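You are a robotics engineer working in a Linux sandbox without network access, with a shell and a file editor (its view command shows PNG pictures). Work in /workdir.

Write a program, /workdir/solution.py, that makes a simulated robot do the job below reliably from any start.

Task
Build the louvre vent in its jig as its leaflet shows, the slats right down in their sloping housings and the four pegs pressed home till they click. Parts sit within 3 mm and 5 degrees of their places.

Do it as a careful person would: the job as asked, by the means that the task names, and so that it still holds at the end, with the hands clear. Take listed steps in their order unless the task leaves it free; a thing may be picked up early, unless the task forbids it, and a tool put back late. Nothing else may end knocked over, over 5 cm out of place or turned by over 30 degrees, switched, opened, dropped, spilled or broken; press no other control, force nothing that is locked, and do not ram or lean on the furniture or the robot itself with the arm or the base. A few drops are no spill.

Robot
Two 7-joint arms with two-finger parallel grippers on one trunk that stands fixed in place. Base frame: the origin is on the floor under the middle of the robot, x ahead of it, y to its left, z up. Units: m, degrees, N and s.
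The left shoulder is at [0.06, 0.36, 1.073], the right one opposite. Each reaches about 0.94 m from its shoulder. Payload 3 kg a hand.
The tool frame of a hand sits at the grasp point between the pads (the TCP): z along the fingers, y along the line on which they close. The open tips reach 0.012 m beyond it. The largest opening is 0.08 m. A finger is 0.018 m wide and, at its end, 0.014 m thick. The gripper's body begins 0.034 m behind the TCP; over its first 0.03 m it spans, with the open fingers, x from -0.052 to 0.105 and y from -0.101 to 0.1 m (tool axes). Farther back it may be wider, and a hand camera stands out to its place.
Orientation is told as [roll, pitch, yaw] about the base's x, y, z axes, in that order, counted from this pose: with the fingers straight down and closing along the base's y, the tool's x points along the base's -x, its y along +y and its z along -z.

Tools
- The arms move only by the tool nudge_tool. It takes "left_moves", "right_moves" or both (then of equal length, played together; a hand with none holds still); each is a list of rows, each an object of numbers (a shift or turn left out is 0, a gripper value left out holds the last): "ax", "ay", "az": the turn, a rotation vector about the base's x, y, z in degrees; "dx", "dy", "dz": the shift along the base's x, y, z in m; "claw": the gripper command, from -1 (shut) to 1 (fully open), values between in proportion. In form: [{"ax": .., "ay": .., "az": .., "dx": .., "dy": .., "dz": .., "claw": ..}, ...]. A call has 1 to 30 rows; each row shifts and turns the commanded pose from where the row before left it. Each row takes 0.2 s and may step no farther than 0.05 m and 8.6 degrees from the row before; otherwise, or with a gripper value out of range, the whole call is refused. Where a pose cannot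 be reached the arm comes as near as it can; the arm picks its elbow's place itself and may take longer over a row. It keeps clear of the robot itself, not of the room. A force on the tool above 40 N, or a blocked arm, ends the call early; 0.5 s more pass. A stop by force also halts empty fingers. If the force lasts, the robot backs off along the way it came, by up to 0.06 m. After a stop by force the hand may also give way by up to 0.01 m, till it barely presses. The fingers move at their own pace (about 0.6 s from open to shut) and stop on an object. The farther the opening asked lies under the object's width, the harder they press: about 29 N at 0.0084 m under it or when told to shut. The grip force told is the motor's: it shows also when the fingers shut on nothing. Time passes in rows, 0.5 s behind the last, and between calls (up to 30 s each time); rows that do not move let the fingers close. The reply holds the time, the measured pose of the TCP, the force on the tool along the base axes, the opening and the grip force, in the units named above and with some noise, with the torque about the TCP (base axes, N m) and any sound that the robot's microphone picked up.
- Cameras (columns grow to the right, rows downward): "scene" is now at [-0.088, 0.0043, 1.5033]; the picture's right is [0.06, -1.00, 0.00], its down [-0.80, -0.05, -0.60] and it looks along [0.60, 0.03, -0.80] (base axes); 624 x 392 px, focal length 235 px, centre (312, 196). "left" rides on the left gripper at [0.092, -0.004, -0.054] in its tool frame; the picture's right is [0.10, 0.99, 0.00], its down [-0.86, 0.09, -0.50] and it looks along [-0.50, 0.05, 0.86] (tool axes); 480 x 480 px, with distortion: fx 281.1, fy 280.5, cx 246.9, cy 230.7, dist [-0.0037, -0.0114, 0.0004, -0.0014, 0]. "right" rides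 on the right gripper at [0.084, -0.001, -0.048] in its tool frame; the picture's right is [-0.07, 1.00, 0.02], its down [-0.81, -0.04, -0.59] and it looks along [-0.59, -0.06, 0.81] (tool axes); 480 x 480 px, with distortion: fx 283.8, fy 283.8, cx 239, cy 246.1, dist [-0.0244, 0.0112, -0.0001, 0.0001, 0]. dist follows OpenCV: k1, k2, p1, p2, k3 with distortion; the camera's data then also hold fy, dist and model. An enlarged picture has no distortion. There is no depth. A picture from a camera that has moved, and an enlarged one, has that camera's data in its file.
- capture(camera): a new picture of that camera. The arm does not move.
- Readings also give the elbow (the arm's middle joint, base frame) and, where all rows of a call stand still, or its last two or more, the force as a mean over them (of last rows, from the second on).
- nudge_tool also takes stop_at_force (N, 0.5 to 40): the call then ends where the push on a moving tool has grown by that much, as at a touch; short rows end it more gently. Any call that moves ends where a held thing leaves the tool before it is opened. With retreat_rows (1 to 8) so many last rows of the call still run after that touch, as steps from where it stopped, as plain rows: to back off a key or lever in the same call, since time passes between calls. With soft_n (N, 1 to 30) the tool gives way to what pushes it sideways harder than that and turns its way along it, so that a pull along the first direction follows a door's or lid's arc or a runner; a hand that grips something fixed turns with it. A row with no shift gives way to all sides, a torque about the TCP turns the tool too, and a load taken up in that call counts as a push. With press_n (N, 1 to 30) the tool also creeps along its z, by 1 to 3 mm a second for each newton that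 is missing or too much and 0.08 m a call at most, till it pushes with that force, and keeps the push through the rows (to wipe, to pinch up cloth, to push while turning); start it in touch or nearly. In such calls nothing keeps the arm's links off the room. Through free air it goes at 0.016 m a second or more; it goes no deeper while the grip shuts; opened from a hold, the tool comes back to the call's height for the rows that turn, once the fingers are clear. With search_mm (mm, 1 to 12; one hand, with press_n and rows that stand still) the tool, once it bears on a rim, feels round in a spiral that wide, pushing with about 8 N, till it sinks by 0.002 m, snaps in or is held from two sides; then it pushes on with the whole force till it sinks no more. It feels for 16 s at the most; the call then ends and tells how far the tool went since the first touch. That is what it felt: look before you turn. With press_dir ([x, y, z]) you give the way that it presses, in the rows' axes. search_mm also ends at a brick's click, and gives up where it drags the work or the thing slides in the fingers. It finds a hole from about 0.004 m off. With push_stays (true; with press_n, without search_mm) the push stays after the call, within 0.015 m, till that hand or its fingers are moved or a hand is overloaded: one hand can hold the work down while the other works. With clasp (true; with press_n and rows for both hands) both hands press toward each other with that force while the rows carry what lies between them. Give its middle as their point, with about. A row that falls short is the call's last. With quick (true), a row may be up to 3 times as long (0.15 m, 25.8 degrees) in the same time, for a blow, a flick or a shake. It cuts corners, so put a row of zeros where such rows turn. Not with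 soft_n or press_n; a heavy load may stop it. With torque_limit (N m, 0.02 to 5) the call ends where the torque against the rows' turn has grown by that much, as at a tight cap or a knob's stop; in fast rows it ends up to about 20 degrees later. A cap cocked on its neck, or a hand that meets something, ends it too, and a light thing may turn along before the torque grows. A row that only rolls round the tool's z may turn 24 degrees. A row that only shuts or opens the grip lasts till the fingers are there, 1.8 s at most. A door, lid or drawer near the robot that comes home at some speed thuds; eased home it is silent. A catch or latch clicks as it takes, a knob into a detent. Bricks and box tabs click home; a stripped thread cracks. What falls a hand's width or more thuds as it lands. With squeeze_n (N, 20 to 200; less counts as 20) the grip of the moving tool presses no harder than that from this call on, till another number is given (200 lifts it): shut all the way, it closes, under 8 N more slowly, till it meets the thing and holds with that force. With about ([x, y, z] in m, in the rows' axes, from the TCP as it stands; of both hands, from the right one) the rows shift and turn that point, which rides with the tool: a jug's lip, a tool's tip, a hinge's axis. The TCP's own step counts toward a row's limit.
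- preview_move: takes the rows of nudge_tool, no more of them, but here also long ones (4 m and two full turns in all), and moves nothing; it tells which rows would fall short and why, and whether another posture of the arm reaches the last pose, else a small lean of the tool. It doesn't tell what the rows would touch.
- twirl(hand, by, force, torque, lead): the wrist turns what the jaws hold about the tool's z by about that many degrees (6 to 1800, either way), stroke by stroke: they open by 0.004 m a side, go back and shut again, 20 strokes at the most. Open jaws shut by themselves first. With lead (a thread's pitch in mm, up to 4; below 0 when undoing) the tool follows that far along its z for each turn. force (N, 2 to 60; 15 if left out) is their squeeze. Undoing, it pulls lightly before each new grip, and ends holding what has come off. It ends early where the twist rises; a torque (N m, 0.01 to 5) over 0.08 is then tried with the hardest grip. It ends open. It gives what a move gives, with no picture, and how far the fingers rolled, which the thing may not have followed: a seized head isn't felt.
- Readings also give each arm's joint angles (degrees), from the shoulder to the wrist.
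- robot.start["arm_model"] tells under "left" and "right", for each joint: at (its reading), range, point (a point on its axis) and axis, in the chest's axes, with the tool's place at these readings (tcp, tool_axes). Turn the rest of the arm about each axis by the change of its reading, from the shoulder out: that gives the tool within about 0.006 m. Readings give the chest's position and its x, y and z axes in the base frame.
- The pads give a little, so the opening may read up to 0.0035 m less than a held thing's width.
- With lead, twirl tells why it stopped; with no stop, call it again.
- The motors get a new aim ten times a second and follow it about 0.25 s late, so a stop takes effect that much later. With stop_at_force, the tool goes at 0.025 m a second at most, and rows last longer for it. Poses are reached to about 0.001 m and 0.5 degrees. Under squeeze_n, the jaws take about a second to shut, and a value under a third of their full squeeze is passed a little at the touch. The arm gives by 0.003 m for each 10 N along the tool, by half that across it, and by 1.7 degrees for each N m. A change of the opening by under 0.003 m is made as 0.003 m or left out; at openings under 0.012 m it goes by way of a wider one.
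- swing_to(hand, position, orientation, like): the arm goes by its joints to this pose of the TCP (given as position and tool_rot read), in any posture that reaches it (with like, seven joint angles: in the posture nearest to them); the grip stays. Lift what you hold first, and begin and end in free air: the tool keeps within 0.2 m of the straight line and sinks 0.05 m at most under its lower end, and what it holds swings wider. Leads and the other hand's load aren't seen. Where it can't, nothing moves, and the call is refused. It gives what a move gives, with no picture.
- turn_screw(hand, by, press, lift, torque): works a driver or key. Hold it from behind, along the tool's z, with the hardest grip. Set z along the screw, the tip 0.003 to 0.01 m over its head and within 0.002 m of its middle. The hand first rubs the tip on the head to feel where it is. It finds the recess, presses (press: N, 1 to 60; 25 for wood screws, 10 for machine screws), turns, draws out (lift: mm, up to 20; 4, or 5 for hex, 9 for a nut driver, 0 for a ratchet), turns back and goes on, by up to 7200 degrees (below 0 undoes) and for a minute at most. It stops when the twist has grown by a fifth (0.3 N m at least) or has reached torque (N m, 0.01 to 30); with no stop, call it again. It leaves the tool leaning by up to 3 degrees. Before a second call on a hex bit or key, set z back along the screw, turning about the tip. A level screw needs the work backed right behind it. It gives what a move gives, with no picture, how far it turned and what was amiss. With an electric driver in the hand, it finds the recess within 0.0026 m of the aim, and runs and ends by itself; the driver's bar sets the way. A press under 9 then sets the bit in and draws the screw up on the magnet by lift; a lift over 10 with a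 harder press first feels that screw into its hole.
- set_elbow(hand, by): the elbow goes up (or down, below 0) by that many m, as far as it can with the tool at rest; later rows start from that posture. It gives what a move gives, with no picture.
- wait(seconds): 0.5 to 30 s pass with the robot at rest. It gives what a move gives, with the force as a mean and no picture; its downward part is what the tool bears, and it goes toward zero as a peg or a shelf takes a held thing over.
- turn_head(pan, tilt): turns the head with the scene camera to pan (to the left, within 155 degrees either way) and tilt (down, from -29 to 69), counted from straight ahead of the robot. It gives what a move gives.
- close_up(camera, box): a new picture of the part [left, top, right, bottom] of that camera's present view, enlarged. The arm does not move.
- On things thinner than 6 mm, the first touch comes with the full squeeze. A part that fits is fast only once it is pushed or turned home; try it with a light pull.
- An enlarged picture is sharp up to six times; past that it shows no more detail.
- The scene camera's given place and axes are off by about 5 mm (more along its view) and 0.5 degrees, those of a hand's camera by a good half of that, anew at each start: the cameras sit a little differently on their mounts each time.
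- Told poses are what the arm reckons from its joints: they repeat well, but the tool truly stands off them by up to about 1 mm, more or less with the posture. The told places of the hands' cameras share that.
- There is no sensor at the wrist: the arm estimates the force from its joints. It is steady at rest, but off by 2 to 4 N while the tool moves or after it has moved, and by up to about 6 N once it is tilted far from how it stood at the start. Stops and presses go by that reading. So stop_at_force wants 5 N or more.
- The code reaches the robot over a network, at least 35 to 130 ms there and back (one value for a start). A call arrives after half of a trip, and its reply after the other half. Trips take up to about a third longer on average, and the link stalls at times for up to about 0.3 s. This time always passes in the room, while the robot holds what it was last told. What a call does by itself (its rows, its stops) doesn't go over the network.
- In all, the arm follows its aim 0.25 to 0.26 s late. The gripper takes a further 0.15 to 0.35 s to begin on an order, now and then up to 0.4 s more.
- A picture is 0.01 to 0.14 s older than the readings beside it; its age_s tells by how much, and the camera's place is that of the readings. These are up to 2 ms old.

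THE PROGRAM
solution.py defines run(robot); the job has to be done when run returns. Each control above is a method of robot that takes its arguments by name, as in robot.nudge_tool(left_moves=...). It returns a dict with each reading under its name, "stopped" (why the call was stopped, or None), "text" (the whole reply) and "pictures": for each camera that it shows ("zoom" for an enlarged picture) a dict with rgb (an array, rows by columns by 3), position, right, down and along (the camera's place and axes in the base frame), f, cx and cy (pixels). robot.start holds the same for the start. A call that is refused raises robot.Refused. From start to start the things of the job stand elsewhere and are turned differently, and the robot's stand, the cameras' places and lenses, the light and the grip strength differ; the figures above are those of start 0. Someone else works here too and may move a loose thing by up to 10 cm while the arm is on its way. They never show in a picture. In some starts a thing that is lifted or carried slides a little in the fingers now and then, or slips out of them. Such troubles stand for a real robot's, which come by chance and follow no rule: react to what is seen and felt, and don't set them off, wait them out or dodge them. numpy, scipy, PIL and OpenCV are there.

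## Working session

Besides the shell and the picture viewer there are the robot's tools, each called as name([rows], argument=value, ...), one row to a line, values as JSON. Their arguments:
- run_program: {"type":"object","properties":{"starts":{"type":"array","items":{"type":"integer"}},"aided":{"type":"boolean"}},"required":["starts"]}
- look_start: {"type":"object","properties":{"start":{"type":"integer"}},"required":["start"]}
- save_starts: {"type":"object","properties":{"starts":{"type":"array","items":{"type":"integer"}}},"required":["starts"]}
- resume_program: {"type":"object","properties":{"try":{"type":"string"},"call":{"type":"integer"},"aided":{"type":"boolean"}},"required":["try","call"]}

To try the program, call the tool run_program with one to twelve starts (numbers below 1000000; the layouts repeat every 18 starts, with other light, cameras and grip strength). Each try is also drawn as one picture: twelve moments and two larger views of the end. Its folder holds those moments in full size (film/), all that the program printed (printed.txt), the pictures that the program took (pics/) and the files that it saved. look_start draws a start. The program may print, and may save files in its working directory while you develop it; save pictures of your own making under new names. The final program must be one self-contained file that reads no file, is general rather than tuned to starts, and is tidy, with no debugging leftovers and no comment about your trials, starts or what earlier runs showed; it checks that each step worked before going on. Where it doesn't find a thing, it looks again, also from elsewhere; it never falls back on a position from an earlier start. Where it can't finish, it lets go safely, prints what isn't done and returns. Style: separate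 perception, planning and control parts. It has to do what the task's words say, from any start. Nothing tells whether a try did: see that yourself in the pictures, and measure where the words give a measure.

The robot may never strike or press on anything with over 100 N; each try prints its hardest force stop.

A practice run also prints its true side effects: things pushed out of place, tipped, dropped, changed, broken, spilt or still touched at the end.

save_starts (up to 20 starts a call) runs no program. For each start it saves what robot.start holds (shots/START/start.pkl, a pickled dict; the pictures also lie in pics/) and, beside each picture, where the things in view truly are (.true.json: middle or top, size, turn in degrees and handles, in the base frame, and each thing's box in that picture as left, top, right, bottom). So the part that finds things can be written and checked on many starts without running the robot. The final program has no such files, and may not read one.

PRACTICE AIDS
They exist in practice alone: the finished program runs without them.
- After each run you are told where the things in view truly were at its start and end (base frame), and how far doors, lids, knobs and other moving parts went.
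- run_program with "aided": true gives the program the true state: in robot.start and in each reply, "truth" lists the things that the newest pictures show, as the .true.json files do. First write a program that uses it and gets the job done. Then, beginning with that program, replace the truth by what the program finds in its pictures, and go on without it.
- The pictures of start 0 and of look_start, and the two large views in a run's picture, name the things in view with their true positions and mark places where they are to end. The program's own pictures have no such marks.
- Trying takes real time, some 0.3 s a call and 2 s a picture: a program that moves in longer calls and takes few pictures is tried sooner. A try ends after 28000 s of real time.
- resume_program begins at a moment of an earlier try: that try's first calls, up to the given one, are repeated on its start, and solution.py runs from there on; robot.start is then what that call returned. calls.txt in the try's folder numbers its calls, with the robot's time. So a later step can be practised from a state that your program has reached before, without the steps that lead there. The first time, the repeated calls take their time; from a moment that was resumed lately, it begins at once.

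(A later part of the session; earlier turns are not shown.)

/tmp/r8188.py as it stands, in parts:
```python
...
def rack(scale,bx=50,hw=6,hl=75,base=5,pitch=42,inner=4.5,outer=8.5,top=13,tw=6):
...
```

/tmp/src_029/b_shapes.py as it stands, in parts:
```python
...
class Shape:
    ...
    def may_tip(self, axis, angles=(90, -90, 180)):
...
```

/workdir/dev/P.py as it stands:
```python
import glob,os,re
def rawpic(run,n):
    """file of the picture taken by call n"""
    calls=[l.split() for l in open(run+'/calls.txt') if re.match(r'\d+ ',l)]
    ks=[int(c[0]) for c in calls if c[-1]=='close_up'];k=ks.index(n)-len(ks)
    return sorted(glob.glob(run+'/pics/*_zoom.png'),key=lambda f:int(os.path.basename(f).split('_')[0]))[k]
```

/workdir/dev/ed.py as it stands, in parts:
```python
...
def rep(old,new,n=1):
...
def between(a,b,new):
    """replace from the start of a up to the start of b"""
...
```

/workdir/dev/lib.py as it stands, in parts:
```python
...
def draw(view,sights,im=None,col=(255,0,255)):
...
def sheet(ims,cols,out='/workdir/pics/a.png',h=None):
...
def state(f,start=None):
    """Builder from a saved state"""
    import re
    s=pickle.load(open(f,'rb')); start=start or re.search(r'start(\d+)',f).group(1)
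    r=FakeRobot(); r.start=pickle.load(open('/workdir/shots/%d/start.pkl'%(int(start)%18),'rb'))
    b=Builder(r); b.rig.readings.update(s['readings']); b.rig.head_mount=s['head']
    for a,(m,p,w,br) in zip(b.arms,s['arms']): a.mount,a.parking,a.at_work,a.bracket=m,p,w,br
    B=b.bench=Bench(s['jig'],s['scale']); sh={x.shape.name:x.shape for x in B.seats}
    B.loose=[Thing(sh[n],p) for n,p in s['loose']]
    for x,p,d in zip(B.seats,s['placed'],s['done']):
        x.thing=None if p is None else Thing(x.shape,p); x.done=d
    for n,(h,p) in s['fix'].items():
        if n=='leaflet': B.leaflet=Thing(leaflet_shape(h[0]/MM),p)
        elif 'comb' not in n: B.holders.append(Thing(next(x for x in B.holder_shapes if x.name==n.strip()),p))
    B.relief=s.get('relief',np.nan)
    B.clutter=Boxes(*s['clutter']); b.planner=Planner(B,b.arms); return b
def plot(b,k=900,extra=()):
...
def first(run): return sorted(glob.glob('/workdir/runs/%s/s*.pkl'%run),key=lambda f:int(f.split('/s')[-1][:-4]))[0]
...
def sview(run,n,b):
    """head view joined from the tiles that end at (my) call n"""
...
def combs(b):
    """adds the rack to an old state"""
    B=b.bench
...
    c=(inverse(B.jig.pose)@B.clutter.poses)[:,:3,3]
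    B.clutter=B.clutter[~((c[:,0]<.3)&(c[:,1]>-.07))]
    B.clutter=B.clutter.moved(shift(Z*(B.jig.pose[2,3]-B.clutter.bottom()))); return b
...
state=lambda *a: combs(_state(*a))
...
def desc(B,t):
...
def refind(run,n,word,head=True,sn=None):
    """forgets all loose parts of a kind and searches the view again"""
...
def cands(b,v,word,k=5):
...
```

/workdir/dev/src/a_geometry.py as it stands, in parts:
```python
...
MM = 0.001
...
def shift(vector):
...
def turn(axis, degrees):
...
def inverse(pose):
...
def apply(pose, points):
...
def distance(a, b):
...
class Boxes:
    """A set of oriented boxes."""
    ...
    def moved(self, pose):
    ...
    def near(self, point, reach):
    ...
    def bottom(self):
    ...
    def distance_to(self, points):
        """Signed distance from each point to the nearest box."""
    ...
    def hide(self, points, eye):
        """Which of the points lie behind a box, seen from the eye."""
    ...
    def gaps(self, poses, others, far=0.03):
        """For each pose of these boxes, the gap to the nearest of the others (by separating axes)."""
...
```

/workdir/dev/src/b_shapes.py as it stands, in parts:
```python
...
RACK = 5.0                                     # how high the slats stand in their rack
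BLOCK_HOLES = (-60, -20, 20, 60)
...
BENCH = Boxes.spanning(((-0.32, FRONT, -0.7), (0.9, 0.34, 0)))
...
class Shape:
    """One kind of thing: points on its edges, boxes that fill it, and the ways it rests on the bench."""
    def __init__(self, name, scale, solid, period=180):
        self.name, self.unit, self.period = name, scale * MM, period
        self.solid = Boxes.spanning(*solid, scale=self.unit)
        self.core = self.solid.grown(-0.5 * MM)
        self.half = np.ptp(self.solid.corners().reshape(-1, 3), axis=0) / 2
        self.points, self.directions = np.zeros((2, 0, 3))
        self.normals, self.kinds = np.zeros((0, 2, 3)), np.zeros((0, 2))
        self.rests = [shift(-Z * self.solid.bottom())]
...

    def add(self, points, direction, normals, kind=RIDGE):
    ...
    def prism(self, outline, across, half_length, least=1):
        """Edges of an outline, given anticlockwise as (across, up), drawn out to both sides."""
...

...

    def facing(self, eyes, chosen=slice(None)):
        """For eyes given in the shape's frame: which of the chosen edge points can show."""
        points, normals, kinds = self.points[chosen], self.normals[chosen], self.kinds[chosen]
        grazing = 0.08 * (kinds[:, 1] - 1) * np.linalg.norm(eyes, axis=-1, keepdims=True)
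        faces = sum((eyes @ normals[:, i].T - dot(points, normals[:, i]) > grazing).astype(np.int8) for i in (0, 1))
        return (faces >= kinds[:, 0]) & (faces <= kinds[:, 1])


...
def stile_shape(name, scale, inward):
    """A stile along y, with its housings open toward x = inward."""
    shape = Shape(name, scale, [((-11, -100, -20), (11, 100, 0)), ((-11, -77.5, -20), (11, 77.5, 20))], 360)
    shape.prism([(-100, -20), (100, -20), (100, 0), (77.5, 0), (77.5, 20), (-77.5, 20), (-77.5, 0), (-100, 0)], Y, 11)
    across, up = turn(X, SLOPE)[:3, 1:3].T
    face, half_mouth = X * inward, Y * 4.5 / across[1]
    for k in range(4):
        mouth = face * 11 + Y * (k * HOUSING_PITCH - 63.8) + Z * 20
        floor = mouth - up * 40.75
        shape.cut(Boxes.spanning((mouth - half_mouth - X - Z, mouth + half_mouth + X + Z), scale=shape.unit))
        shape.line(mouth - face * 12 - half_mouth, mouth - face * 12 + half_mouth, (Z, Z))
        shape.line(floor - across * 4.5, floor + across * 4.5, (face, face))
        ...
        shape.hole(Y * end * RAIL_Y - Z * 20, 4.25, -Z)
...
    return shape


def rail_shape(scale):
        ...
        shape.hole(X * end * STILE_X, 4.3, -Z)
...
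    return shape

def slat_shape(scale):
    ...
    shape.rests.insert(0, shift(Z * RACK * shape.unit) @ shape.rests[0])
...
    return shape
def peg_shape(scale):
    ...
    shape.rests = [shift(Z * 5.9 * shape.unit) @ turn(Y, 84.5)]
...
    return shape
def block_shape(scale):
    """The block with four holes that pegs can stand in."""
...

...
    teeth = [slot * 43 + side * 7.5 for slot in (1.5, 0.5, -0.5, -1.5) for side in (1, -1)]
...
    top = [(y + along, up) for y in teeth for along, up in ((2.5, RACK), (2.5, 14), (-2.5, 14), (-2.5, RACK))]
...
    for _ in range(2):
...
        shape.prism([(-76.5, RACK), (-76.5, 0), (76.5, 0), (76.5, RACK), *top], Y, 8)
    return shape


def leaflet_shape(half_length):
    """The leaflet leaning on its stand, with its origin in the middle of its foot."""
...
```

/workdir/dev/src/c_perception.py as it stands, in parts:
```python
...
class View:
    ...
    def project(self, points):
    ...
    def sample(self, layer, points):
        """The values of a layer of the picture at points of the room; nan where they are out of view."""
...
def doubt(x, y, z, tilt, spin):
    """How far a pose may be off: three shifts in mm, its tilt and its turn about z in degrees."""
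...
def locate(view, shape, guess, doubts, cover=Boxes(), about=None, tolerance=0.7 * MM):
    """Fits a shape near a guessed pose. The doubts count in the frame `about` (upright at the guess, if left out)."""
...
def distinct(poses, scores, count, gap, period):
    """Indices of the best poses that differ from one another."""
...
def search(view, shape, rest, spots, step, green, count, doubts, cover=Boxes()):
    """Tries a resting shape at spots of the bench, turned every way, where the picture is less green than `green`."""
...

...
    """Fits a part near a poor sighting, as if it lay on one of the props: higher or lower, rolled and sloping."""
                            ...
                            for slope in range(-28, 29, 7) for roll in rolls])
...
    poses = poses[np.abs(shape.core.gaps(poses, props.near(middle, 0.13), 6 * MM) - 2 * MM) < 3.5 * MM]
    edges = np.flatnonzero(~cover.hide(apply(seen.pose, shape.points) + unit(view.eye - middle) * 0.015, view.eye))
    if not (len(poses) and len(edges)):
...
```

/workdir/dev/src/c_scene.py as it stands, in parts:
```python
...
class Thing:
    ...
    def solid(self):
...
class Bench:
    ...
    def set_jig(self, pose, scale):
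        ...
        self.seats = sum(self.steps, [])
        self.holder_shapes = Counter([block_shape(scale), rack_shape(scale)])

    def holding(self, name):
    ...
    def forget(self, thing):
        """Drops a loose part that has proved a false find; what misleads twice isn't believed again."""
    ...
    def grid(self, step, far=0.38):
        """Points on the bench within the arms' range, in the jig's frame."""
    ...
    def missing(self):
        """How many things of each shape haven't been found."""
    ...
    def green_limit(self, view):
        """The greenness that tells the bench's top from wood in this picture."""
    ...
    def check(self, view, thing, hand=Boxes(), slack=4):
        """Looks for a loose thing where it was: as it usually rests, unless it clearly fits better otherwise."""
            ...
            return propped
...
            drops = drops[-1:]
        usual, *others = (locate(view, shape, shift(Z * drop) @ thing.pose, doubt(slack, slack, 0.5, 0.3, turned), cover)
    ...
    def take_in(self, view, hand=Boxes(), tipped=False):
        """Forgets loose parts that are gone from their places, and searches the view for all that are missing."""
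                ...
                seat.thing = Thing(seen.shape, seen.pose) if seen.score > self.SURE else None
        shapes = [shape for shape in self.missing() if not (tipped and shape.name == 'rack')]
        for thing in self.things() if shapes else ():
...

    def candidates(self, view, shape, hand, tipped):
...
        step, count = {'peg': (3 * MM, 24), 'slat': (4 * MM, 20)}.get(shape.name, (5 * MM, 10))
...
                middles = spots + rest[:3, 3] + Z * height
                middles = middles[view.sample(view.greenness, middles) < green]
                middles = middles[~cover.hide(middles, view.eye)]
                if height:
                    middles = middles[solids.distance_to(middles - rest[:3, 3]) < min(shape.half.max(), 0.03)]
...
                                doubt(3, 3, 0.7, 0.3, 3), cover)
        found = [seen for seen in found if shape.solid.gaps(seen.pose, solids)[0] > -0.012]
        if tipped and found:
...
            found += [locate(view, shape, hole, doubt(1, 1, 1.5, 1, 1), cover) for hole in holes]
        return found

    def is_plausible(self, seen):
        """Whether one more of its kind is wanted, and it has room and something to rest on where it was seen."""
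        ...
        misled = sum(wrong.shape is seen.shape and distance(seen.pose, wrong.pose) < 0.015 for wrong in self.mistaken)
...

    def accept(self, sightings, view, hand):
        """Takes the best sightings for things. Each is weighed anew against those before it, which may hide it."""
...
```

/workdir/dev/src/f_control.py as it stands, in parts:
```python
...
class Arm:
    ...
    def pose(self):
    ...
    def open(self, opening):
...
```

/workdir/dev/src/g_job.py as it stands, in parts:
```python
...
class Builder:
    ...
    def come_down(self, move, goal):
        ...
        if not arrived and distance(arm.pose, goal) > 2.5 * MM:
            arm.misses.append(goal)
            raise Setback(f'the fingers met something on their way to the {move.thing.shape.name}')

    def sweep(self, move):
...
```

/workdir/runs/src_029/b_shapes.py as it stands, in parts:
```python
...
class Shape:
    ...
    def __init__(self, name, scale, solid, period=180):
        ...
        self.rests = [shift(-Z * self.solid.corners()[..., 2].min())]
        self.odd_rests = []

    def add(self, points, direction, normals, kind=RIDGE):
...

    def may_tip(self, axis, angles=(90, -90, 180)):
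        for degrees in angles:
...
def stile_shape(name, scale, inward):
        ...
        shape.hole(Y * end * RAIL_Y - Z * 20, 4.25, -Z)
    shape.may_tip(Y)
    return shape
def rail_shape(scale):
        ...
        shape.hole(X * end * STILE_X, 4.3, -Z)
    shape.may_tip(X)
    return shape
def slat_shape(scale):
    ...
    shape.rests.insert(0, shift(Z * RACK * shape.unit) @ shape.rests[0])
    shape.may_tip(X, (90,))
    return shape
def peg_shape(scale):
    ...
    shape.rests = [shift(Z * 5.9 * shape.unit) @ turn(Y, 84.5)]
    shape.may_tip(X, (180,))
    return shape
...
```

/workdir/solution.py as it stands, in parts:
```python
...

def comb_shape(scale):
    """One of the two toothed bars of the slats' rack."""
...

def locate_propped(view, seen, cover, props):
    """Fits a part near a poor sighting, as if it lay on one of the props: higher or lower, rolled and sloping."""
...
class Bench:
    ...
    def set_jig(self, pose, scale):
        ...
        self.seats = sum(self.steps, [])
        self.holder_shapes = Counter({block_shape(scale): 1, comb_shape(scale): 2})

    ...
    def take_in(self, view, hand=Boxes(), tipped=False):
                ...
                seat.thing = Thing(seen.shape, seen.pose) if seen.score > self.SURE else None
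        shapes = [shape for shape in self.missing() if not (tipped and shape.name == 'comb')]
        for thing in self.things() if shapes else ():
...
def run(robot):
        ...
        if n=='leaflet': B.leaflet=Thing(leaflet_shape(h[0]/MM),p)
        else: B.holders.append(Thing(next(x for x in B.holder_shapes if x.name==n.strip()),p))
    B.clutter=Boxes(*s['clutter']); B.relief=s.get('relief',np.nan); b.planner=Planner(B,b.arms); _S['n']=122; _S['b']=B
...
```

View /workdir/pics/a.png

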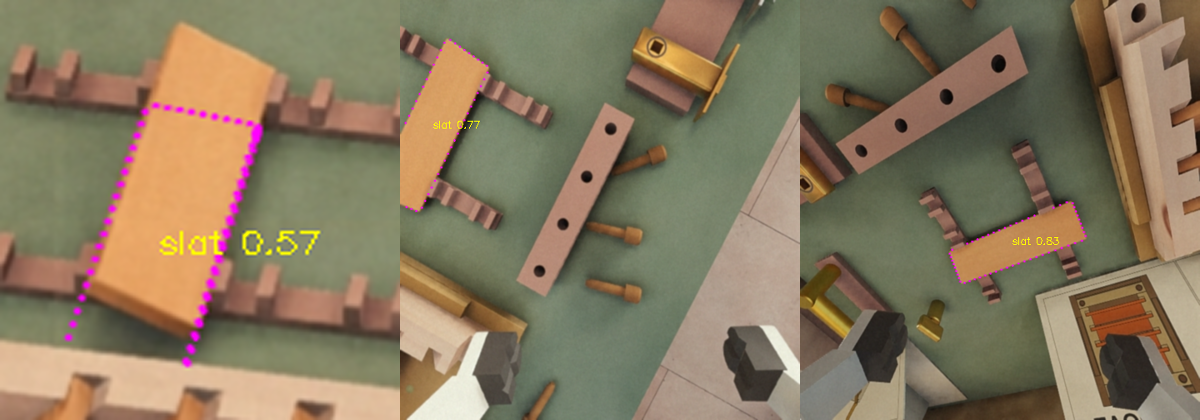

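```bash
cd /workdir/dev && python3 - <<'E'
from ed import *
rep('''            arm.misses.append(goal)
            bench.forget(thing)
''','''            arm.misses.append(goal)
''')
between("def comb_shape(","def leaflet_shape",'''def rack_shape(scale):
    """The slats' rack: two toothed bars, with the origin under one of them."""
    teeth = [slot * 43 + side * 7.5 for slot in (1.5, 0.5, -0.5, -1.5) for side in (1, -1)]
    bar = np.array([((-8, -76.5, 0), (8, 76.5, RACK))] + [((-8, y - 2.5, 0), (8, y + 2.5, 14)) for y in teeth])
    top = [(y + along, up) for y in teeth for along, up in ((2.5, RACK), (2.5, 14), (-2.5, 14), (-2.5, RACK))]
    shape = Shape('rack', scale, [*bar, *(bar + X * 100)], 360)
    for _ in range(2):
        shape.points += X * 100 * shape.unit
        shape.prism([(-76.5, RACK), (-76.5, 0), (76.5, 0), (76.5, RACK), *top], Y, 8)
    return shape


''')
rep("Counter({block_shape(scale): 1, comb_shape(scale): 2})","Counter([block_shape(scale), rack_shape(scale)])")
rep('''        if min((distance(comb.pose, thing.pose) for comb in self.holding('comb')), default=0) > 0.11:
''','''        if any(shape.solid.gaps(thing.pose, rack.solid)[0] > 0.01 for rack in self.holding('rack')):
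''')
rep("shape.name == 'comb')]","shape.name == 'rack')]")
rep("def locate_propped(view, seen, cover, props):","def locate_propped(view, seen, cover, props, ground):")
rep('''    poses = poses[np.abs(shape.core.gaps(poses, props.near(middle, 0.13), 6 * MM) - 2 * MM) < 3.5 * MM]
''','''    poses = poses[shape.core.gaps(poses, ground, MM) > -1.5 * MM]
    poses = poses[np.abs(shape.core.gaps(poses, props.near(middle, 0.13), 6 * MM) - 2 * MM) < 3.5 * MM]
''')
between("    def candidates(self","    def is_plausible",'''    def candidates(self, view, shape, hand, tipped):
        """Sightings of a shape as it usually stands or, if it may be `tipped`, lying anyhow and on anything."""
        step, count = {'peg': (3 * MM, 24), 'slat': (4 * MM, 20)}.get(shape.name, (5 * MM, 10))
        cover, solids, green, found = self.cover() + hand, self.solids(), self.green_limit(view), []
        spots = apply(self.jig.pose, self.grid(step, 0.30 if tipped else 0.33).reshape(-1, 3))
        for rest in shape.rests[:1] + (shape.odd_rests + shape.leans) * tipped:
            for height in (0, 0.014, 0.046) if tipped else [0]:
                middles = spots + rest[:3, 3] + Z * height
                middles = middles[view.sample(view.greenness, middles) < green]
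                middles = middles[~cover.hide(middles, view.eye)]
                if height:
                    middles = middles[solids.distance_to(middles - rest[:3, 3]) < min(shape.half.max(), 0.03)]
                found += search(view, shape, rest, middles - rest[:3, 3], step, green, count if not found else 8,
                                doubt(3, 3, 0.7, 0.3, 3), cover)
        found = [seen for seen in found if shape.solid.gaps(seen.pose, solids)[0] > -0.012]
        if tipped and found:
            for i in distinct(np.array([s.pose for s in found]), np.array([s.score for s in found]), 8, 0.015, 180):
                found += locate_propped(view, found[i], cover, solids, BENCH.moved(self.jig.pose))
        for block in self.holding('block') if shape.name == 'peg' else ():
            holes = [block.pose @ shift((X * x + Z * 8) * shape.unit) for x in BLOCK_HOLES]
            found += [locate(view, shape, hole, doubt(1, 1, 1.5, 1, 1), cover) for hole in holes]
        return found

''')
rep("        self.odd_rests = []\n","        self.odd_rests, self.leans = [], []\n")
between("    def may_tip(self","    def facing",'''    def tipped(self, axis, angles=(90, -90, 180)):
        """Poses on the bench, turned about a level axis."""
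        turns = [turn(axis, degrees) for degrees in angles]
        return [shift(Z * (np.abs(turned[2, :3]) @ self.half)) @ turned for turned in turns]

''')
rep("shape.may_tip(Y)","shape.odd_rests = shape.tipped(Y)")
rep("shape.may_tip(X)","shape.odd_rests = shape.tipped(X)")
rep("shape.may_tip(X, (90,))","shape.odd_rests, shape.leans = shape.tipped(X, [90]), shape.tipped(X, (-60, -30, 30, 60))")
rep("shape.may_tip(X, (180,))","shape.odd_rests = shape.tipped(X, [180])")
between("        holders = self.holding('block') if seen","    def accept",'''        holders = self.holding('block') if seen.shape.name == 'peg' and seen.pose[2, 2] > 0.9 else ()
        gap = seen.shape.solid.gaps(seen.pose, self.solids(holders))[0]
        lift = seen.shape.solid.moved(inverse(self.jig.pose) @ seen.pose).bottom()
        stands = lift < 7 * MM and np.abs(seen.pose[2, :3]).max() > 0.98
        return misled < 2 and gap > -3.5 * MM and (stands or gap < 9 * MM)

''')
s=open('lib.py').read()
a=s.index("    if any(h.shape.name=='comb'");b=s.index("    c=(inverse(B.jig.pose)@B.clutter.poses)")
s=s[:a]+'''    if B.holding('rack'): return b
    B.holders+=[Thing(next(x for x in B.holder_shapes if x.name=='rack'),B.jig.pose@shift((.2145-.05*B.scale,.029,0)))]
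'''+s[b:]
s=s.replace("        else: B.holders.append","        elif 'comb' not in n: B.holders.append")
open('lib.py','w').write(s)
s=open('RS').read()
s=s.replace("        else: B.holders.append","        elif 'comb' not in n: B.holders.append").replace("    B.clutter=Boxes(*s['clutter']);","""    if not B.holding('rack'): B.holders+=[Thing(next(x for x in B.holder_shapes if x.name=='rack'),B.jig.pose@shift((.2145-.05*B.scale,.029,0)))]
    B.clutter=Boxes(*s['clutter']);""")
open('RS','w').write(s)
E
cat > /tmp/a.py <<'E'
r='040_start14'
for n,head,sn in ((577,1,592),(592,0,592),(640,0,640),(664,0,664),(152,1,174),(155,0,174),(161,0,174),(174,0,174),(456,1,460)):
    b,v,g=refind(r,n,'slat',head,sn)
E
cat > /tmp/b.py <<'E'
for L in (7,5,12,14,10,11,0,1,2,9,3,8):
    r=[os.path.basename(d) for d in sorted(glob.glob('/workdir/runs/02[0-59]*_start%d'%L))][-1]
    f=first(r); b=state(f); B=b.bench; v=sview(r,int(f.split('/s')[-1][:-4]),b);old=B.loose
    B.loose=[];B.holders=[];t=time.time();B.take_in(v);H=inverse(B.jig.pose)
    print(r,'%.0fs'%(time.time()-t),{s.name:n for s,n in B.missing().items()},[(apply(H@h.pose,X*.05*B.scale)*1000).round().tolist() for h in B.holding('rack')],len(old),[round(min(distance(t.pose,o.pose) for o in old)*1000) for t in B.loose])
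E
export OMP_NUM_THREADS=1; ./R < /tmp/a.py > /tmp/a.out 2>&1 & ./R < /tmp/b.py; wait; cat /tmp/a.out
```

```text
029_start7 8s {'peg': 1} [[215.0, 29.0, 0.0]] 12 [0, 0, 0, 0, 0, 0, 0, 0, 0, 0, 0]
029_start5 8s {} [[215.0, 29.0, -0.0]] 12 [0, 0, 0, 0, 0, 0, 0, 0, 0, 0, 0, 0]
029_start12 9s {} [[214.0, 29.0, -0.0]] 12 [0, 0, 0, 0, 0, 0, 0, 0, 0, 0, 0, 0]
029_start14 8s {'peg': 1} [[215.0, 29.0, -0.0]] 11 [0, 0, 0, 0, 0, 0, 0, 0, 0, 0, 0]
029_start10 7s {} [[215.0, 29.0, 0.0]] 12 [0, 1, 0, 1, 0, 0, 0, 0, 0, 0, 0, 0]
029_start11 7s {} [[214.0, 29.0, 0.0]] 12 [0, 0, 0, 0, 0, 0, 0, 0, 0, 0, 0, 0]
025_start0 7s {} [[214.0, 29.0, -0.0]] 12 [0, 0, 0, 0, 0, 0, 0, 0, 0, 0, 0, 0]
025_start1 7s {} [[214.0, 29.0, 0.0]] 12 [0, 0, 0, 0, 0, 0, 0, 0, 0, 0, 0, 0]
025_start2 8s {} [[215.0, 30.0, -1.0]] 12 [0, 0, 0, 0, 0, 0, 0, 0, 0, 0, 0, 0]
025_start9 11s {} [[214.0, 29.0, 0.0]] 12 [0, 0, 0, 0, 0, 0, 0, 0, 0, 0, 0, 0]
022_start3 9s {} [[214.0, 29.0, 0.0]] 12 [0, 0, 0, 1, 0, 0, 0, 2, 0, 0, 0, 0]
024_start8 8s {'peg': 1} [[214.0, 29.0, -0.0]] 12 [0, 0, 0, 0, 0, 0, 1, 0, 0, 0, 0]
040_start14 577 13s [] | true ['1 50 35 t40', '209 36 16 t63', '0 -15 35 t40', '0 17 35 t140']
040_start14 592 7s [] | true ['1 50 35 t40', '209 36 16 t63', '0 -15 35 t40', '0 17 35 t140']
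040_start14 640 6s ['209 35 17 t62 0.84'] | true ['1 50 35 t40', '209 36 16 t63', '0 -15 35 t40', '0 17 35 t140']
040_start14 664 6s ['209 34 17 t62 0.83'] | true ['1 50 35 t40', '209 36 16 t63', '0 -15 35 t40', '0 17 35 t140']
040_start14 152 15s ['209 94 23 t0 0.78', '215 54 23 t12 0.70'] | true ['185 7 15 t90', '209 39 22 t33', '215 54 23 t13', '209 94 23 t0']
040_start14 155 5s ['184 8 15 t90 0.80'] | true ['185 7 15 t90', '209 39 22 t33', '215 54 23 t13', '209 94 23 t0']
040_start14 161 7s ['209 94 23 t1 0.84', '109 127 33 t46 0.72'] | true ['185 7 15 t90', '209 39 22 t33', '215 54 23 t13', '209 94 23 t0']
040_start14 174 3s ['-46 -232 18 t31 0.69'] | true ['185 7 15 t90', '209 39 22 t33', '215 54 23 t13', '209 94 23 t0']
040_start14 456 13s ['-237 -113 18 t0 0.93'] | true ['0 50 35 t40', '209 36 16 t63', '-237 -113 19 t0', '0 17 35 t140']
```

```bash
cd /workdir/dev && cat > /tmp/a.py <<'E'
r='040_start14';ims=[]
b,v,g=refind(r,640,'slat',0,640);true=g[0]
b,v,g=refind(r,577,'slat',1,592);B=b.bench
s=B.check(v,Thing(true.shape,true.pose),Boxes(),1);print(desc(B,s),s.score,len(s.shown));cands(b,v,'slat',4)
c=v.project(apply(b.bench.jig.pose,(.21,.03,0))).astype(int);ims.append(draw(v,[s])[c[1]-80:c[1]+80,c[0]-70:c[0]+70])
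for n in (161,174):
    b,v,g=refind(r,n,'slat',0,174);ims.append(draw(v,g));print([len(s.shown) for s in g])
sheet([cv2.resize(i,(400,420),interpolation=cv2.INTER_CUBIC) for i in ims],3)
E
./R < /tmp/a.py
```

```text
040_start14 640 6s ['209 35 17 t62 0.84'] | true ['1 50 35 t40', '209 36 16 t63', '0 -15 35 t40', '0 17 35 t140']
040_start14 577 14s [] | true ['1 50 35 t40', '209 36 16 t63', '0 -15 35 t40', '0 17 35 t140']
207 35 18 t62 0.6297299080579791 111
   ['-125 115 36 t17 0.64 g2', '207 35 17 t62 0.63 g0', '-122 116 33 t17 0.63 g2', '-113 117 30 t20 0.63 g-2']
040_start14 161 8s ['209 94 23 t1 0.84', '109 127 33 t46 0.72'] | true ['185 7 15 t90', '209 39 22 t33', '215 54 23 t13', '209 94 23 t0']
[89, 38]
040_start14 174 3s ['-46 -232 18 t31 0.69'] | true ['185 7 15 t90', '209 39 22 t33', '215 54 23 t13', '209 94 23 t0']
[41]
```

View /workdir/pics/a.png

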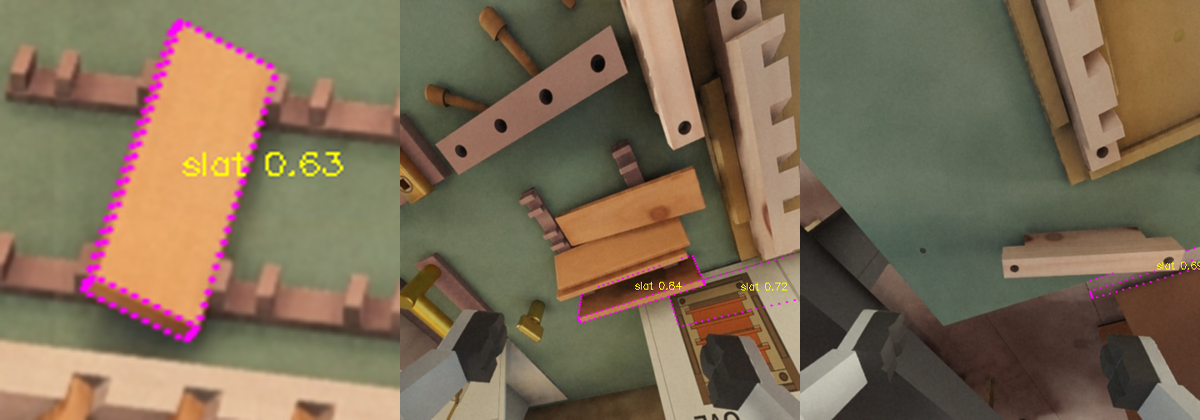

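```bash
cd /workdir && wc -l dev/src/*.py && cat dev/src/a_geometry.py dev/src/b_shapes.py
```

```text
   184 dev/src/a_geometry.py
   217 dev/src/b_shapes.py
   290 dev/src/c_perception.py
   317 dev/src/c_scene.py
    79 dev/src/d_kinematics.py
   604 dev/src/e_planning.py
   153 dev/src/f_control.py
   465 dev/src/g_job.py
  2309 total
"""Builds the louvre vent in its jig: two stiles, four slats, two rails, four pegs.

The file has five parts: geometry (shapes of the things), perception (finding them in pictures),
planning (grips, postures and free paths), control (moving the arms) and the job itself.
Poses are 4 x 4 matrices in the base frame, in m; shapes are drawn in mm and scaled to the kit at hand.
"""
import itertools
from collections import Counter
from contextlib import suppress
from dataclasses import dataclass
from functools import cached_property

import cv2
import numpy as np
from scipy.ndimage import binary_opening
from scipy.spatial.transform import Rotation

# ======================================================================================================
# Geometry
# ======================================================================================================

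MM = 0.001
X, Y, Z = np.eye(3)


def frame(rotation=None, origin=(0, 0, 0)):
    pose = np.eye(4)
    if rotation is not None:
        pose[:3, :3] = rotation
    pose[:3, 3] = origin
    return pose


def shift(vector):
    return frame(None, vector)


def turn(axis, degrees):
    return frame(cv2.Rodrigues(np.asarray(axis, float) * np.radians(degrees))[0])


def twist(values):
    """The pose for three shifts and a rotation vector."""
    return frame(cv2.Rodrigues(np.array(values[3:6], float))[0], values[:3])


def planar(values):
    """Poses for rows of x, y and a turn about z in radians."""
    poses = np.tile(np.eye(4), (len(values), 1, 1))
    poses[:, :3, :3], poses[:, :2, 3] = about_z(values[:, 2]), values[:, :2]
    return poses


def shifted(pose, vectors):
    poses = np.tile(pose, (len(vectors), 1, 1))
    poses[:, :3, 3] += vectors
    return poses


def spin(angles, first, second):
    """Rotation matrices that turn axis `first` toward axis `second`."""
    matrices = np.zeros(np.shape(angles) + (3, 3))
    matrices[..., 3 - first - second, 3 - first - second] = 1
    matrices[..., first, first] = matrices[..., second, second] = np.cos(angles)
    matrices[..., second, first] = np.sin(angles)
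    matrices[..., first, second] = -np.sin(angles)
    return matrices


def about_z(angles):
    return spin(angles, 0, 1)


def about_y(angles):
    return spin(angles, 2, 0)


def inverse(pose):
    return np.linalg.inv(pose)


def apply(pose, points):
    return np.asarray(points) @ pose[:3, :3].T + pose[:3, 3]


def unit(vectors):
    return vectors / (np.linalg.norm(vectors, axis=-1, keepdims=True) + 1e-12)


def dot(a, b):
    return (a * b).sum(-1)


def rotation_between(a, b):
    """The rotation vector, in base axes, that turns pose a like pose b."""
    return Rotation.from_matrix(b[:3, :3] @ a[:3, :3].T).as_rotvec()


def distance(a, b):
    return float(np.linalg.norm(a[:3, 3] - b[:3, 3]))


def angle(a, b):
    return float(np.degrees(np.linalg.norm(rotation_between(a, b))))


def heading(vector):
    return float(np.degrees(np.arctan2(vector[1], vector[0])))


class Boxes:
    """A set of oriented boxes."""

    def __init__(self, poses=(), halves=()):
        self.poses = np.reshape(poses, (-1, 4, 4))
        self.halves = np.reshape(halves, (-1, 3))

    @classmethod
    def spanning(cls, *corner_pairs, scale=1.0):
        pairs = np.array(corner_pairs, float) * scale
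        return cls([shift(middle) for middle in pairs.mean(1)], np.abs(pairs[:, 1] - pairs[:, 0]) / 2)

    def __add__(self, other):
        return Boxes(np.concatenate([self.poses, other.poses]), np.concatenate([self.halves, other.halves]))

    def moved(self, pose):
        return Boxes(pose @ self.poses, self.halves)

    def __getitem__(self, chosen):
        return Boxes(self.poses[chosen], self.halves[chosen])

    def near(self, point, reach):
        local = ((point - self.poses[:, :3, 3])[:, :, None] * self.poses[:, :3, :3]).sum(1)
        return self[np.linalg.norm(np.maximum(np.abs(local) - self.halves, 0), axis=1) < reach]

    def grown(self, margin):
        return Boxes(self.poses, self.halves + margin)

    def corners(self):
        local = self.halves[:, None] * np.array(list(itertools.product((-1, 1), repeat=3)))
        return local @ self.poses[:, :3, :3].transpose(0, 2, 1) + self.poses[:, None, :3, 3]

    def bottom(self):
        return self.corners()[..., 2].min()

    def distance_to(self, points):
        """Signed distance from each point to the nearest box."""
        flat = np.reshape(points, (-1, 3))
        over = np.abs((flat[None] - self.poses[:, None, :3, 3]) @ self.poses[:, :3, :3]) - self.halves[:, None]
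        signed = np.linalg.norm(np.maximum(over, 0), axis=2) + np.minimum(over.max(2), 0)
        return signed.min(0, initial=1.0).reshape(np.shape(points)[:-1])

    def hide(self, points, eye):
        """Which of the points lie behind a box, seen from the eye."""
        start = (points[None] - self.poses[:, None, :3, 3]) @ self.poses[:, :3, :3]
        ray = (eye - points)[None] @ self.poses[:, :3, :3] + 1e-12
        low, high = (-self.halves[:, None] - start) / ray, (self.halves[:, None] - start) / ray
        enter, leave = np.minimum(low, high).max(2), np.maximum(low, high).min(2)
        return ((enter < leave) & (leave > 0) & (enter < 1)).any(0)

    def gaps(self, poses, others, far=0.03):
        """For each pose of these boxes, the gap to the nearest of the others (by separating axes)."""
        placed = np.reshape(poses, (-1, 1, 4, 4)) @ self.poses
        result = np.full(len(placed), far)
        centres = placed[..., :3, 3].reshape(-1, 3)
        radii = np.tile(np.linalg.norm(self.halves, axis=1), len(placed))
        for other, half in zip(others.poses, others.halves):
            local = (centres - other[:3, 3]) @ other[:3, :3]
            near = np.flatnonzero(np.linalg.norm(np.maximum(np.abs(local) - half, 0), axis=1) < radii + far)
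            if not len(near):
                continue
            which, box = np.divmod(near, len(self.poses))
            own = placed[which, box, :3, :3].transpose(0, 2, 1) @ other[:3, :3]
            offset, size = local[near], self.halves[box]
            gap = np.maximum((np.abs(offset) - half - (np.abs(own) * size[..., None]).sum(1)).max(1),
                             (np.abs(dot(own, offset[:, None])) - size - np.abs(own) @ half).max(1))
            close = gap < far
            axes = np.cross(own[close][:, :, None], np.eye(3)).reshape(-1, 9, 3)
            axes = unit(axes + 1e-9)
            reach = dot(np.abs(axes @ own[close].transpose(0, 2, 1)), size[close][:, None]) + np.abs(axes) @ half
            across = (np.abs(dot(axes, offset[close][:, None])) - reach).max(1)
            np.minimum.at(result, which[close], np.maximum(gap[close], across))
        return result

RIDGE, NOOK, CURVE = (1, 2), (2, 2), (1, 1)    # an edge shows when so many of its two faces do, from .. to
SLOPE = 40.0                                   # of the housings, in degrees from upright
HOUSING_PITCH = 33.0
STILE_X, RAIL_Y, BOARD = 69.0, 89.0, 12.0      # the seats in the jig, and the thickness of its board
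RACK = 5.0                                     # how high the slats stand in their rack
BLOCK_HOLES = (-60, -20, 20, 60)
TIP = 0.012                                    # from the TCP to the fingertips
FRONT = -0.237                                 # the bench's front edge; the bench is given in the jig's frame
BENCH = Boxes.spanning(((-0.32, FRONT, -0.7), (0.9, 0.34, 0)))
BENCH_BACK = Boxes.spanning(((-0.32, 0.32, 0), (0.9, 0.36, 0.29)), ((-0.305, 0.305, 0), (-0.253, 0.345, 1.1)),
                            ((0.39, 0.11, 0), (0.9, 0.33, 0.29)))                      # board, post, next leaflet
TRUNK = Boxes.spanning(((-0.3, -0.5, 0.6), (0.18, 0.5, 0.745)), ((-0.3, -0.12, 0.7), (-0.02, 0.12, 1.62)))


class Shape:
    """One kind of thing: points on its edges, boxes that fill it, and the ways it rests on the bench."""

    def __init__(self, name, scale, solid, period=180):
        self.name, self.unit, self.period = name, scale * MM, period
        self.solid = Boxes.spanning(*solid, scale=self.unit)
        self.core = self.solid.grown(-0.5 * MM)
        self.half = np.ptp(self.solid.corners().reshape(-1, 3), axis=0) / 2
        self.points, self.directions = np.zeros((2, 0, 3))
        self.normals, self.kinds = np.zeros((0, 2, 3)), np.zeros((0, 2))
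        self.rests = [shift(-Z * self.solid.bottom())]
        self.odd_rests, self.leans = [], []

    def add(self, points, direction, normals, kind=RIDGE):
        count = len(points)
        self.points = np.vstack([self.points, np.multiply(points, self.unit)])
        self.directions = np.vstack([self.directions, np.tile(unit(direction), (count, 1))])
        self.normals = np.vstack([self.normals, np.tile(normals, (count, 1, 1))])
        self.kinds = np.vstack([self.kinds, np.tile(kind, (count, 1))])

    def line(self, start, end, normals, kind=RIDGE, least=1):
        span = np.subtract(end, start)
        count = max(int(np.linalg.norm(span) ** 0.62), least)
        self.add(start + np.outer((np.arange(count) + 0.7) / (count + 0.4), span), span, normals, kind)

    def hole(self, centre, radius, normal=Z):
        for degrees in range(0, 360, 36):
            outward, along = turn(Z, degrees)[:3, :2].T
            self.add([centre + radius * outward], along, (normal, normal))

    def prism(self, outline, across, half_length, least=1):
        """Edges of an outline, given anticlockwise as (across, up), drawn out to both sides."""
        corners = np.array([across * a + Z * up for a, up in outline])
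        axis = np.cross(across, Z)
        sides = np.roll(corners, -1, 0) - corners
        normals = unit(np.cross(sides, axis))
        for i, corner in enumerate(corners):
            kind = RIDGE if sides[i] @ normals[i - 1] < 0 else NOOK
            self.line(corner - axis * half_length, corner + axis * half_length, (normals[i - 1], normals[i]), kind)
            for end in (axis, -axis):
                start = corner + end * half_length
                self.line(start, start + sides[i], (normals[i], end), RIDGE, least)

    def lathe(self, outline, facets=20):
        """The silhouette of an outline, given upward as (radius, height), turned about z."""
        corners = np.array([X * radius + Z * up for radius, up in outline])
        normals = np.vstack([-Z, unit(np.cross(np.diff(corners, axis=0), -Y)), Z])
        for degrees in np.arange(facets) * 360 / facets:
            before, here, after = (turn(Z, degrees + k * 180 / facets) for k in (-1, 0, 1))
            for i, corner in enumerate(apply(here, corners)):
                if np.cross(normals[i], normals[i + 1]) @ Y < -0.5:
                    self.add([corner], here[:3, 1], apply(here, normals[i:i + 2]), CURVE)
                if i and abs(normals[i, 2]) < 0.5:
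                    self.line(apply(here, corners[i - 1]), corner,
                              (apply(before, normals[i]), apply(after, normals[i])), CURVE, 4)

    def cut(self, boxes):
        """Drops the edge points that lie inside the boxes."""
        keep = boxes.distance_to(self.points) > 0
        for name in ('points', 'directions', 'normals', 'kinds'):
            setattr(self, name, getattr(self, name)[keep])

    def tipped(self, axis, angles=(90, -90, 180)):
        """Poses on the bench, turned about a level axis."""
        turns = [turn(axis, degrees) for degrees in angles]
        return [shift(Z * (np.abs(turned[2, :3]) @ self.half)) @ turned for turned in turns]

    def facing(self, eyes, chosen=slice(None)):
        """For eyes given in the shape's frame: which of the chosen edge points can show."""
        points, normals, kinds = self.points[chosen], self.normals[chosen], self.kinds[chosen]
        grazing = 0.08 * (kinds[:, 1] - 1) * np.linalg.norm(eyes, axis=-1, keepdims=True)
        faces = sum((eyes @ normals[:, i].T - dot(points, normals[:, i]) > grazing).astype(np.int8) for i in (0, 1))
        return (faces >= kinds[:, 0]) & (faces <= kinds[:, 1])


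def jig_shape(scale):
    """The jig, with its origin on the bench; its y points to the leaflet."""
    fences = [(side * across, *size) for side in (1, -1) for across, *size in
              ((X, 80.5, 94.5, 60, 10), (X, 43.5, 57.5, 60, 5), (Y, 100.5, 112.5, 80, 10))]
    solid = [((-95.8, -113.8, 0), (95.8, 113.8, BOARD))]
    for across, near, far, half, height in fences:
        along = np.cross(across, Z) * half
        solid += [(across * (near + inset) - along, across * (far - inset) + along + Z * (BOARD + height - drop))
                  for inset, drop in ((0, 3), (2, 0))]
    shape = Shape('jig', scale, solid)
    shape.prism([(-95.8, 0), (95.8, 0), (95.8, BOARD), (-95.8, BOARD)], X, 113.8)
    for across, near, far, half, height in fences:
        top = BOARD + height
        shape.prism([(near, BOARD), (far, BOARD), (far, top - 3), (far - 2, top), (near + 2, top), (near, top - 3)],
                    across, half)
    for y in (-45, 45):
        shape.hole(Y * y + Z * BOARD, 3.3)
    return shape


def stile_shape(name, scale, inward):
    """A stile along y, with its housings open toward x = inward."""
    shape = Shape(name, scale, [((-11, -100, -20), (11, 100, 0)), ((-11, -77.5, -20), (11, 77.5, 20))], 360)
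    shape.prism([(-100, -20), (100, -20), (100, 0), (77.5, 0), (77.5, 20), (-77.5, 20), (-77.5, 0), (-100, 0)], Y, 11)
    across, up = turn(X, SLOPE)[:3, 1:3].T
    face, half_mouth = X * inward, Y * 4.5 / across[1]
    for k in range(4):
        mouth = face * 11 + Y * (k * HOUSING_PITCH - 63.8) + Z * 20
        floor = mouth - up * 40.75
        shape.cut(Boxes.spanning((mouth - half_mouth - X - Z, mouth + half_mouth + X + Z), scale=shape.unit))
        shape.line(mouth - face * 12 - half_mouth, mouth - face * 12 + half_mouth, (Z, Z))
        shape.line(floor - across * 4.5, floor + across * 4.5, (face, face))
        for side in (1, -1):
            lip = mouth + side * half_mouth
            shape.line(lip, lip - face * 12, (Z, Z))
            shape.line(lip, floor + side * across * 4.5, (face, face))
    for end in (1, -1):
        shape.hole(Y * end * RAIL_Y, 4.25)
        shape.hole(Y * end * RAIL_Y - Z * 20, 4.25, -Z)
    shape.odd_rests = shape.tipped(Y)
    return shape


def rail_shape(scale):
    shape = Shape('rail', scale, [((-80, -11, 0), (80, 11, 20)), ((-57.5, -11, -20), (57.5, 11, 20))])
    shape.prism([(-57.5, -20), (57.5, -20), (57.5, 0), (80, 0), (80, 20), (-80, 20), (-80, 0), (-57.5, 0)], X, 11)
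    for end in (1, -1):
        shape.hole(X * end * STILE_X + Z * 20, 4.3)
        shape.hole(X * end * STILE_X, 4.3, -Z)
    shape.odd_rests = shape.tipped(X)
    return shape


def slat_shape(scale):
    shape = Shape('slat', scale, [((-69, -4, -18.5), (69, 4, 18.5))])
    shape.prism([(-3.92, -18.4), (3.92, -18.4), (3.92, 18.4), (-3.92, 18.4)], Y, 68.9, least=7)
    shape.rests.insert(0, shift(Z * RACK * shape.unit) @ shape.rests[0])
    shape.odd_rests, shape.leans = shape.tipped(X, [90]), shape.tipped(X, (-60, -30, 30, 60))
    return shape


def peg_shape(scale):
    """A peg along z, head up."""
    shape = Shape('peg', scale, [((-7, -7, 11), (7, 7, 25)), ((-4, -4, -25), (4, 4, 11))], 360)
    shape.lathe([(2.4, -25), (4, -20), (4, 11), (7, 11), (7, 23), (5.5, 25)])
    core = Boxes.spanning(((-4.8, -4.8, 11.3), (4.8, 4.8, 23)), ((-2.7, -2.7, -20), (2.7, 2.7, 12)), scale=shape.unit)
    shape.core = core + core.moved(turn(Z, 30)) + core.moved(turn(Z, 60))
    shape.rests = [shift(Z * 5.9 * shape.unit) @ turn(Y, 84.5)]
    shape.odd_rests = shape.tipped(X, [180])
    return shape


def block_shape(scale):
    """The block with four holes that pegs can stand in."""
    shape = Shape('block', scale, [((-75, -13, -19), (75, 13, 19))])
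    shape.prism([(-13, -19), (13, -19), (13, 19), (-13, 19)], Y, 75)
    for x in BLOCK_HOLES:
        shape.hole(X * x + Z * 19, 4.6)
    return shape


def rack_shape(scale):
    """The slats' rack: two toothed bars, with the origin under one of them."""
    teeth = [slot * 43 + side * 7.5 for slot in (1.5, 0.5, -0.5, -1.5) for side in (1, -1)]
    bar = np.array([((-8, -76.5, 0), (8, 76.5, RACK))] + [((-8, y - 2.5, 0), (8, y + 2.5, 14)) for y in teeth])
    top = [(y + along, up) for y in teeth for along, up in ((2.5, RACK), (2.5, 14), (-2.5, 14), (-2.5, RACK))]
    shape = Shape('rack', scale, [*bar, *(bar + X * 100)], 360)
    for _ in range(2):
        shape.points += X * 100 * shape.unit
        shape.prism([(-76.5, RACK), (-76.5, 0), (76.5, 0), (76.5, RACK), *top], Y, 8)
    return shape


def leaflet_shape(half_length):
    """The leaflet leaning on its stand, with its origin in the middle of its foot."""
    shape = Shape('leaflet', 1.0, [((-half_length, 0, 0), (half_length, 20, 320))])
    lean = turn(X, -30)
    shape.solid, shape.core = shape.solid.grown(2.5 * MM).moved(lean), shape.core.moved(lean)
    face = (-lean[:3, 1], -lean[:3, 1])
    for end in (X, -X):
        shape.line(end * 110, end * half_length, face)
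        shape.line(end * half_length, end * half_length + lean[:3, 2] * 200, face)
    return shape


def joined_shape(members):
    """One shape from pairs of a shape and its pose."""
    whole = Shape('assembly', 1.0, [(-Z, Z)])
    whole.core = sum((shape.core.moved(pose) for shape, pose in members), Boxes())
    whole.points = np.vstack([apply(pose, shape.points) for shape, pose in members])
    whole.directions = np.vstack([shape.directions @ pose[:3, :3].T for shape, pose in members])
    whole.normals = np.vstack([shape.normals @ pose[:3, :3].T for shape, pose in members])
    whole.kinds = np.vstack([shape.kinds for shape, _ in members])
    return whole


def hand_boxes(opening, camera):
    """The gripper with its camera, in the tool frame."""
    half = opening / MM / 2
    spans = [((-48, -48, -170), (48, 48, -100)), ((30, -18, -110), (105, 18, -62)), ((-52, -30, -100), (0, 30, -45)),
             ((-32, -60, -100), (32, 60, -60)), ((-22, -101, -100), (22, 101, -41)), ((-20, -92, -41), (20, 92, -34))]
    for side in (1, -1):
        spans += [((-width, side * half, back), (width, side * (half + thickness), front))
                  for width, thickness, back, front in ((9, 14.5, -6, TIP / MM), (9, 19, -12, -6), (10, 23.5, -24, -12),
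                                                        (11, 27, -36, -24))]
    return Boxes.spanning(*spans, scale=MM) + Boxes.spanning(((-22, -22, -30), (22, 22, 4)), scale=MM).moved(camera)
```

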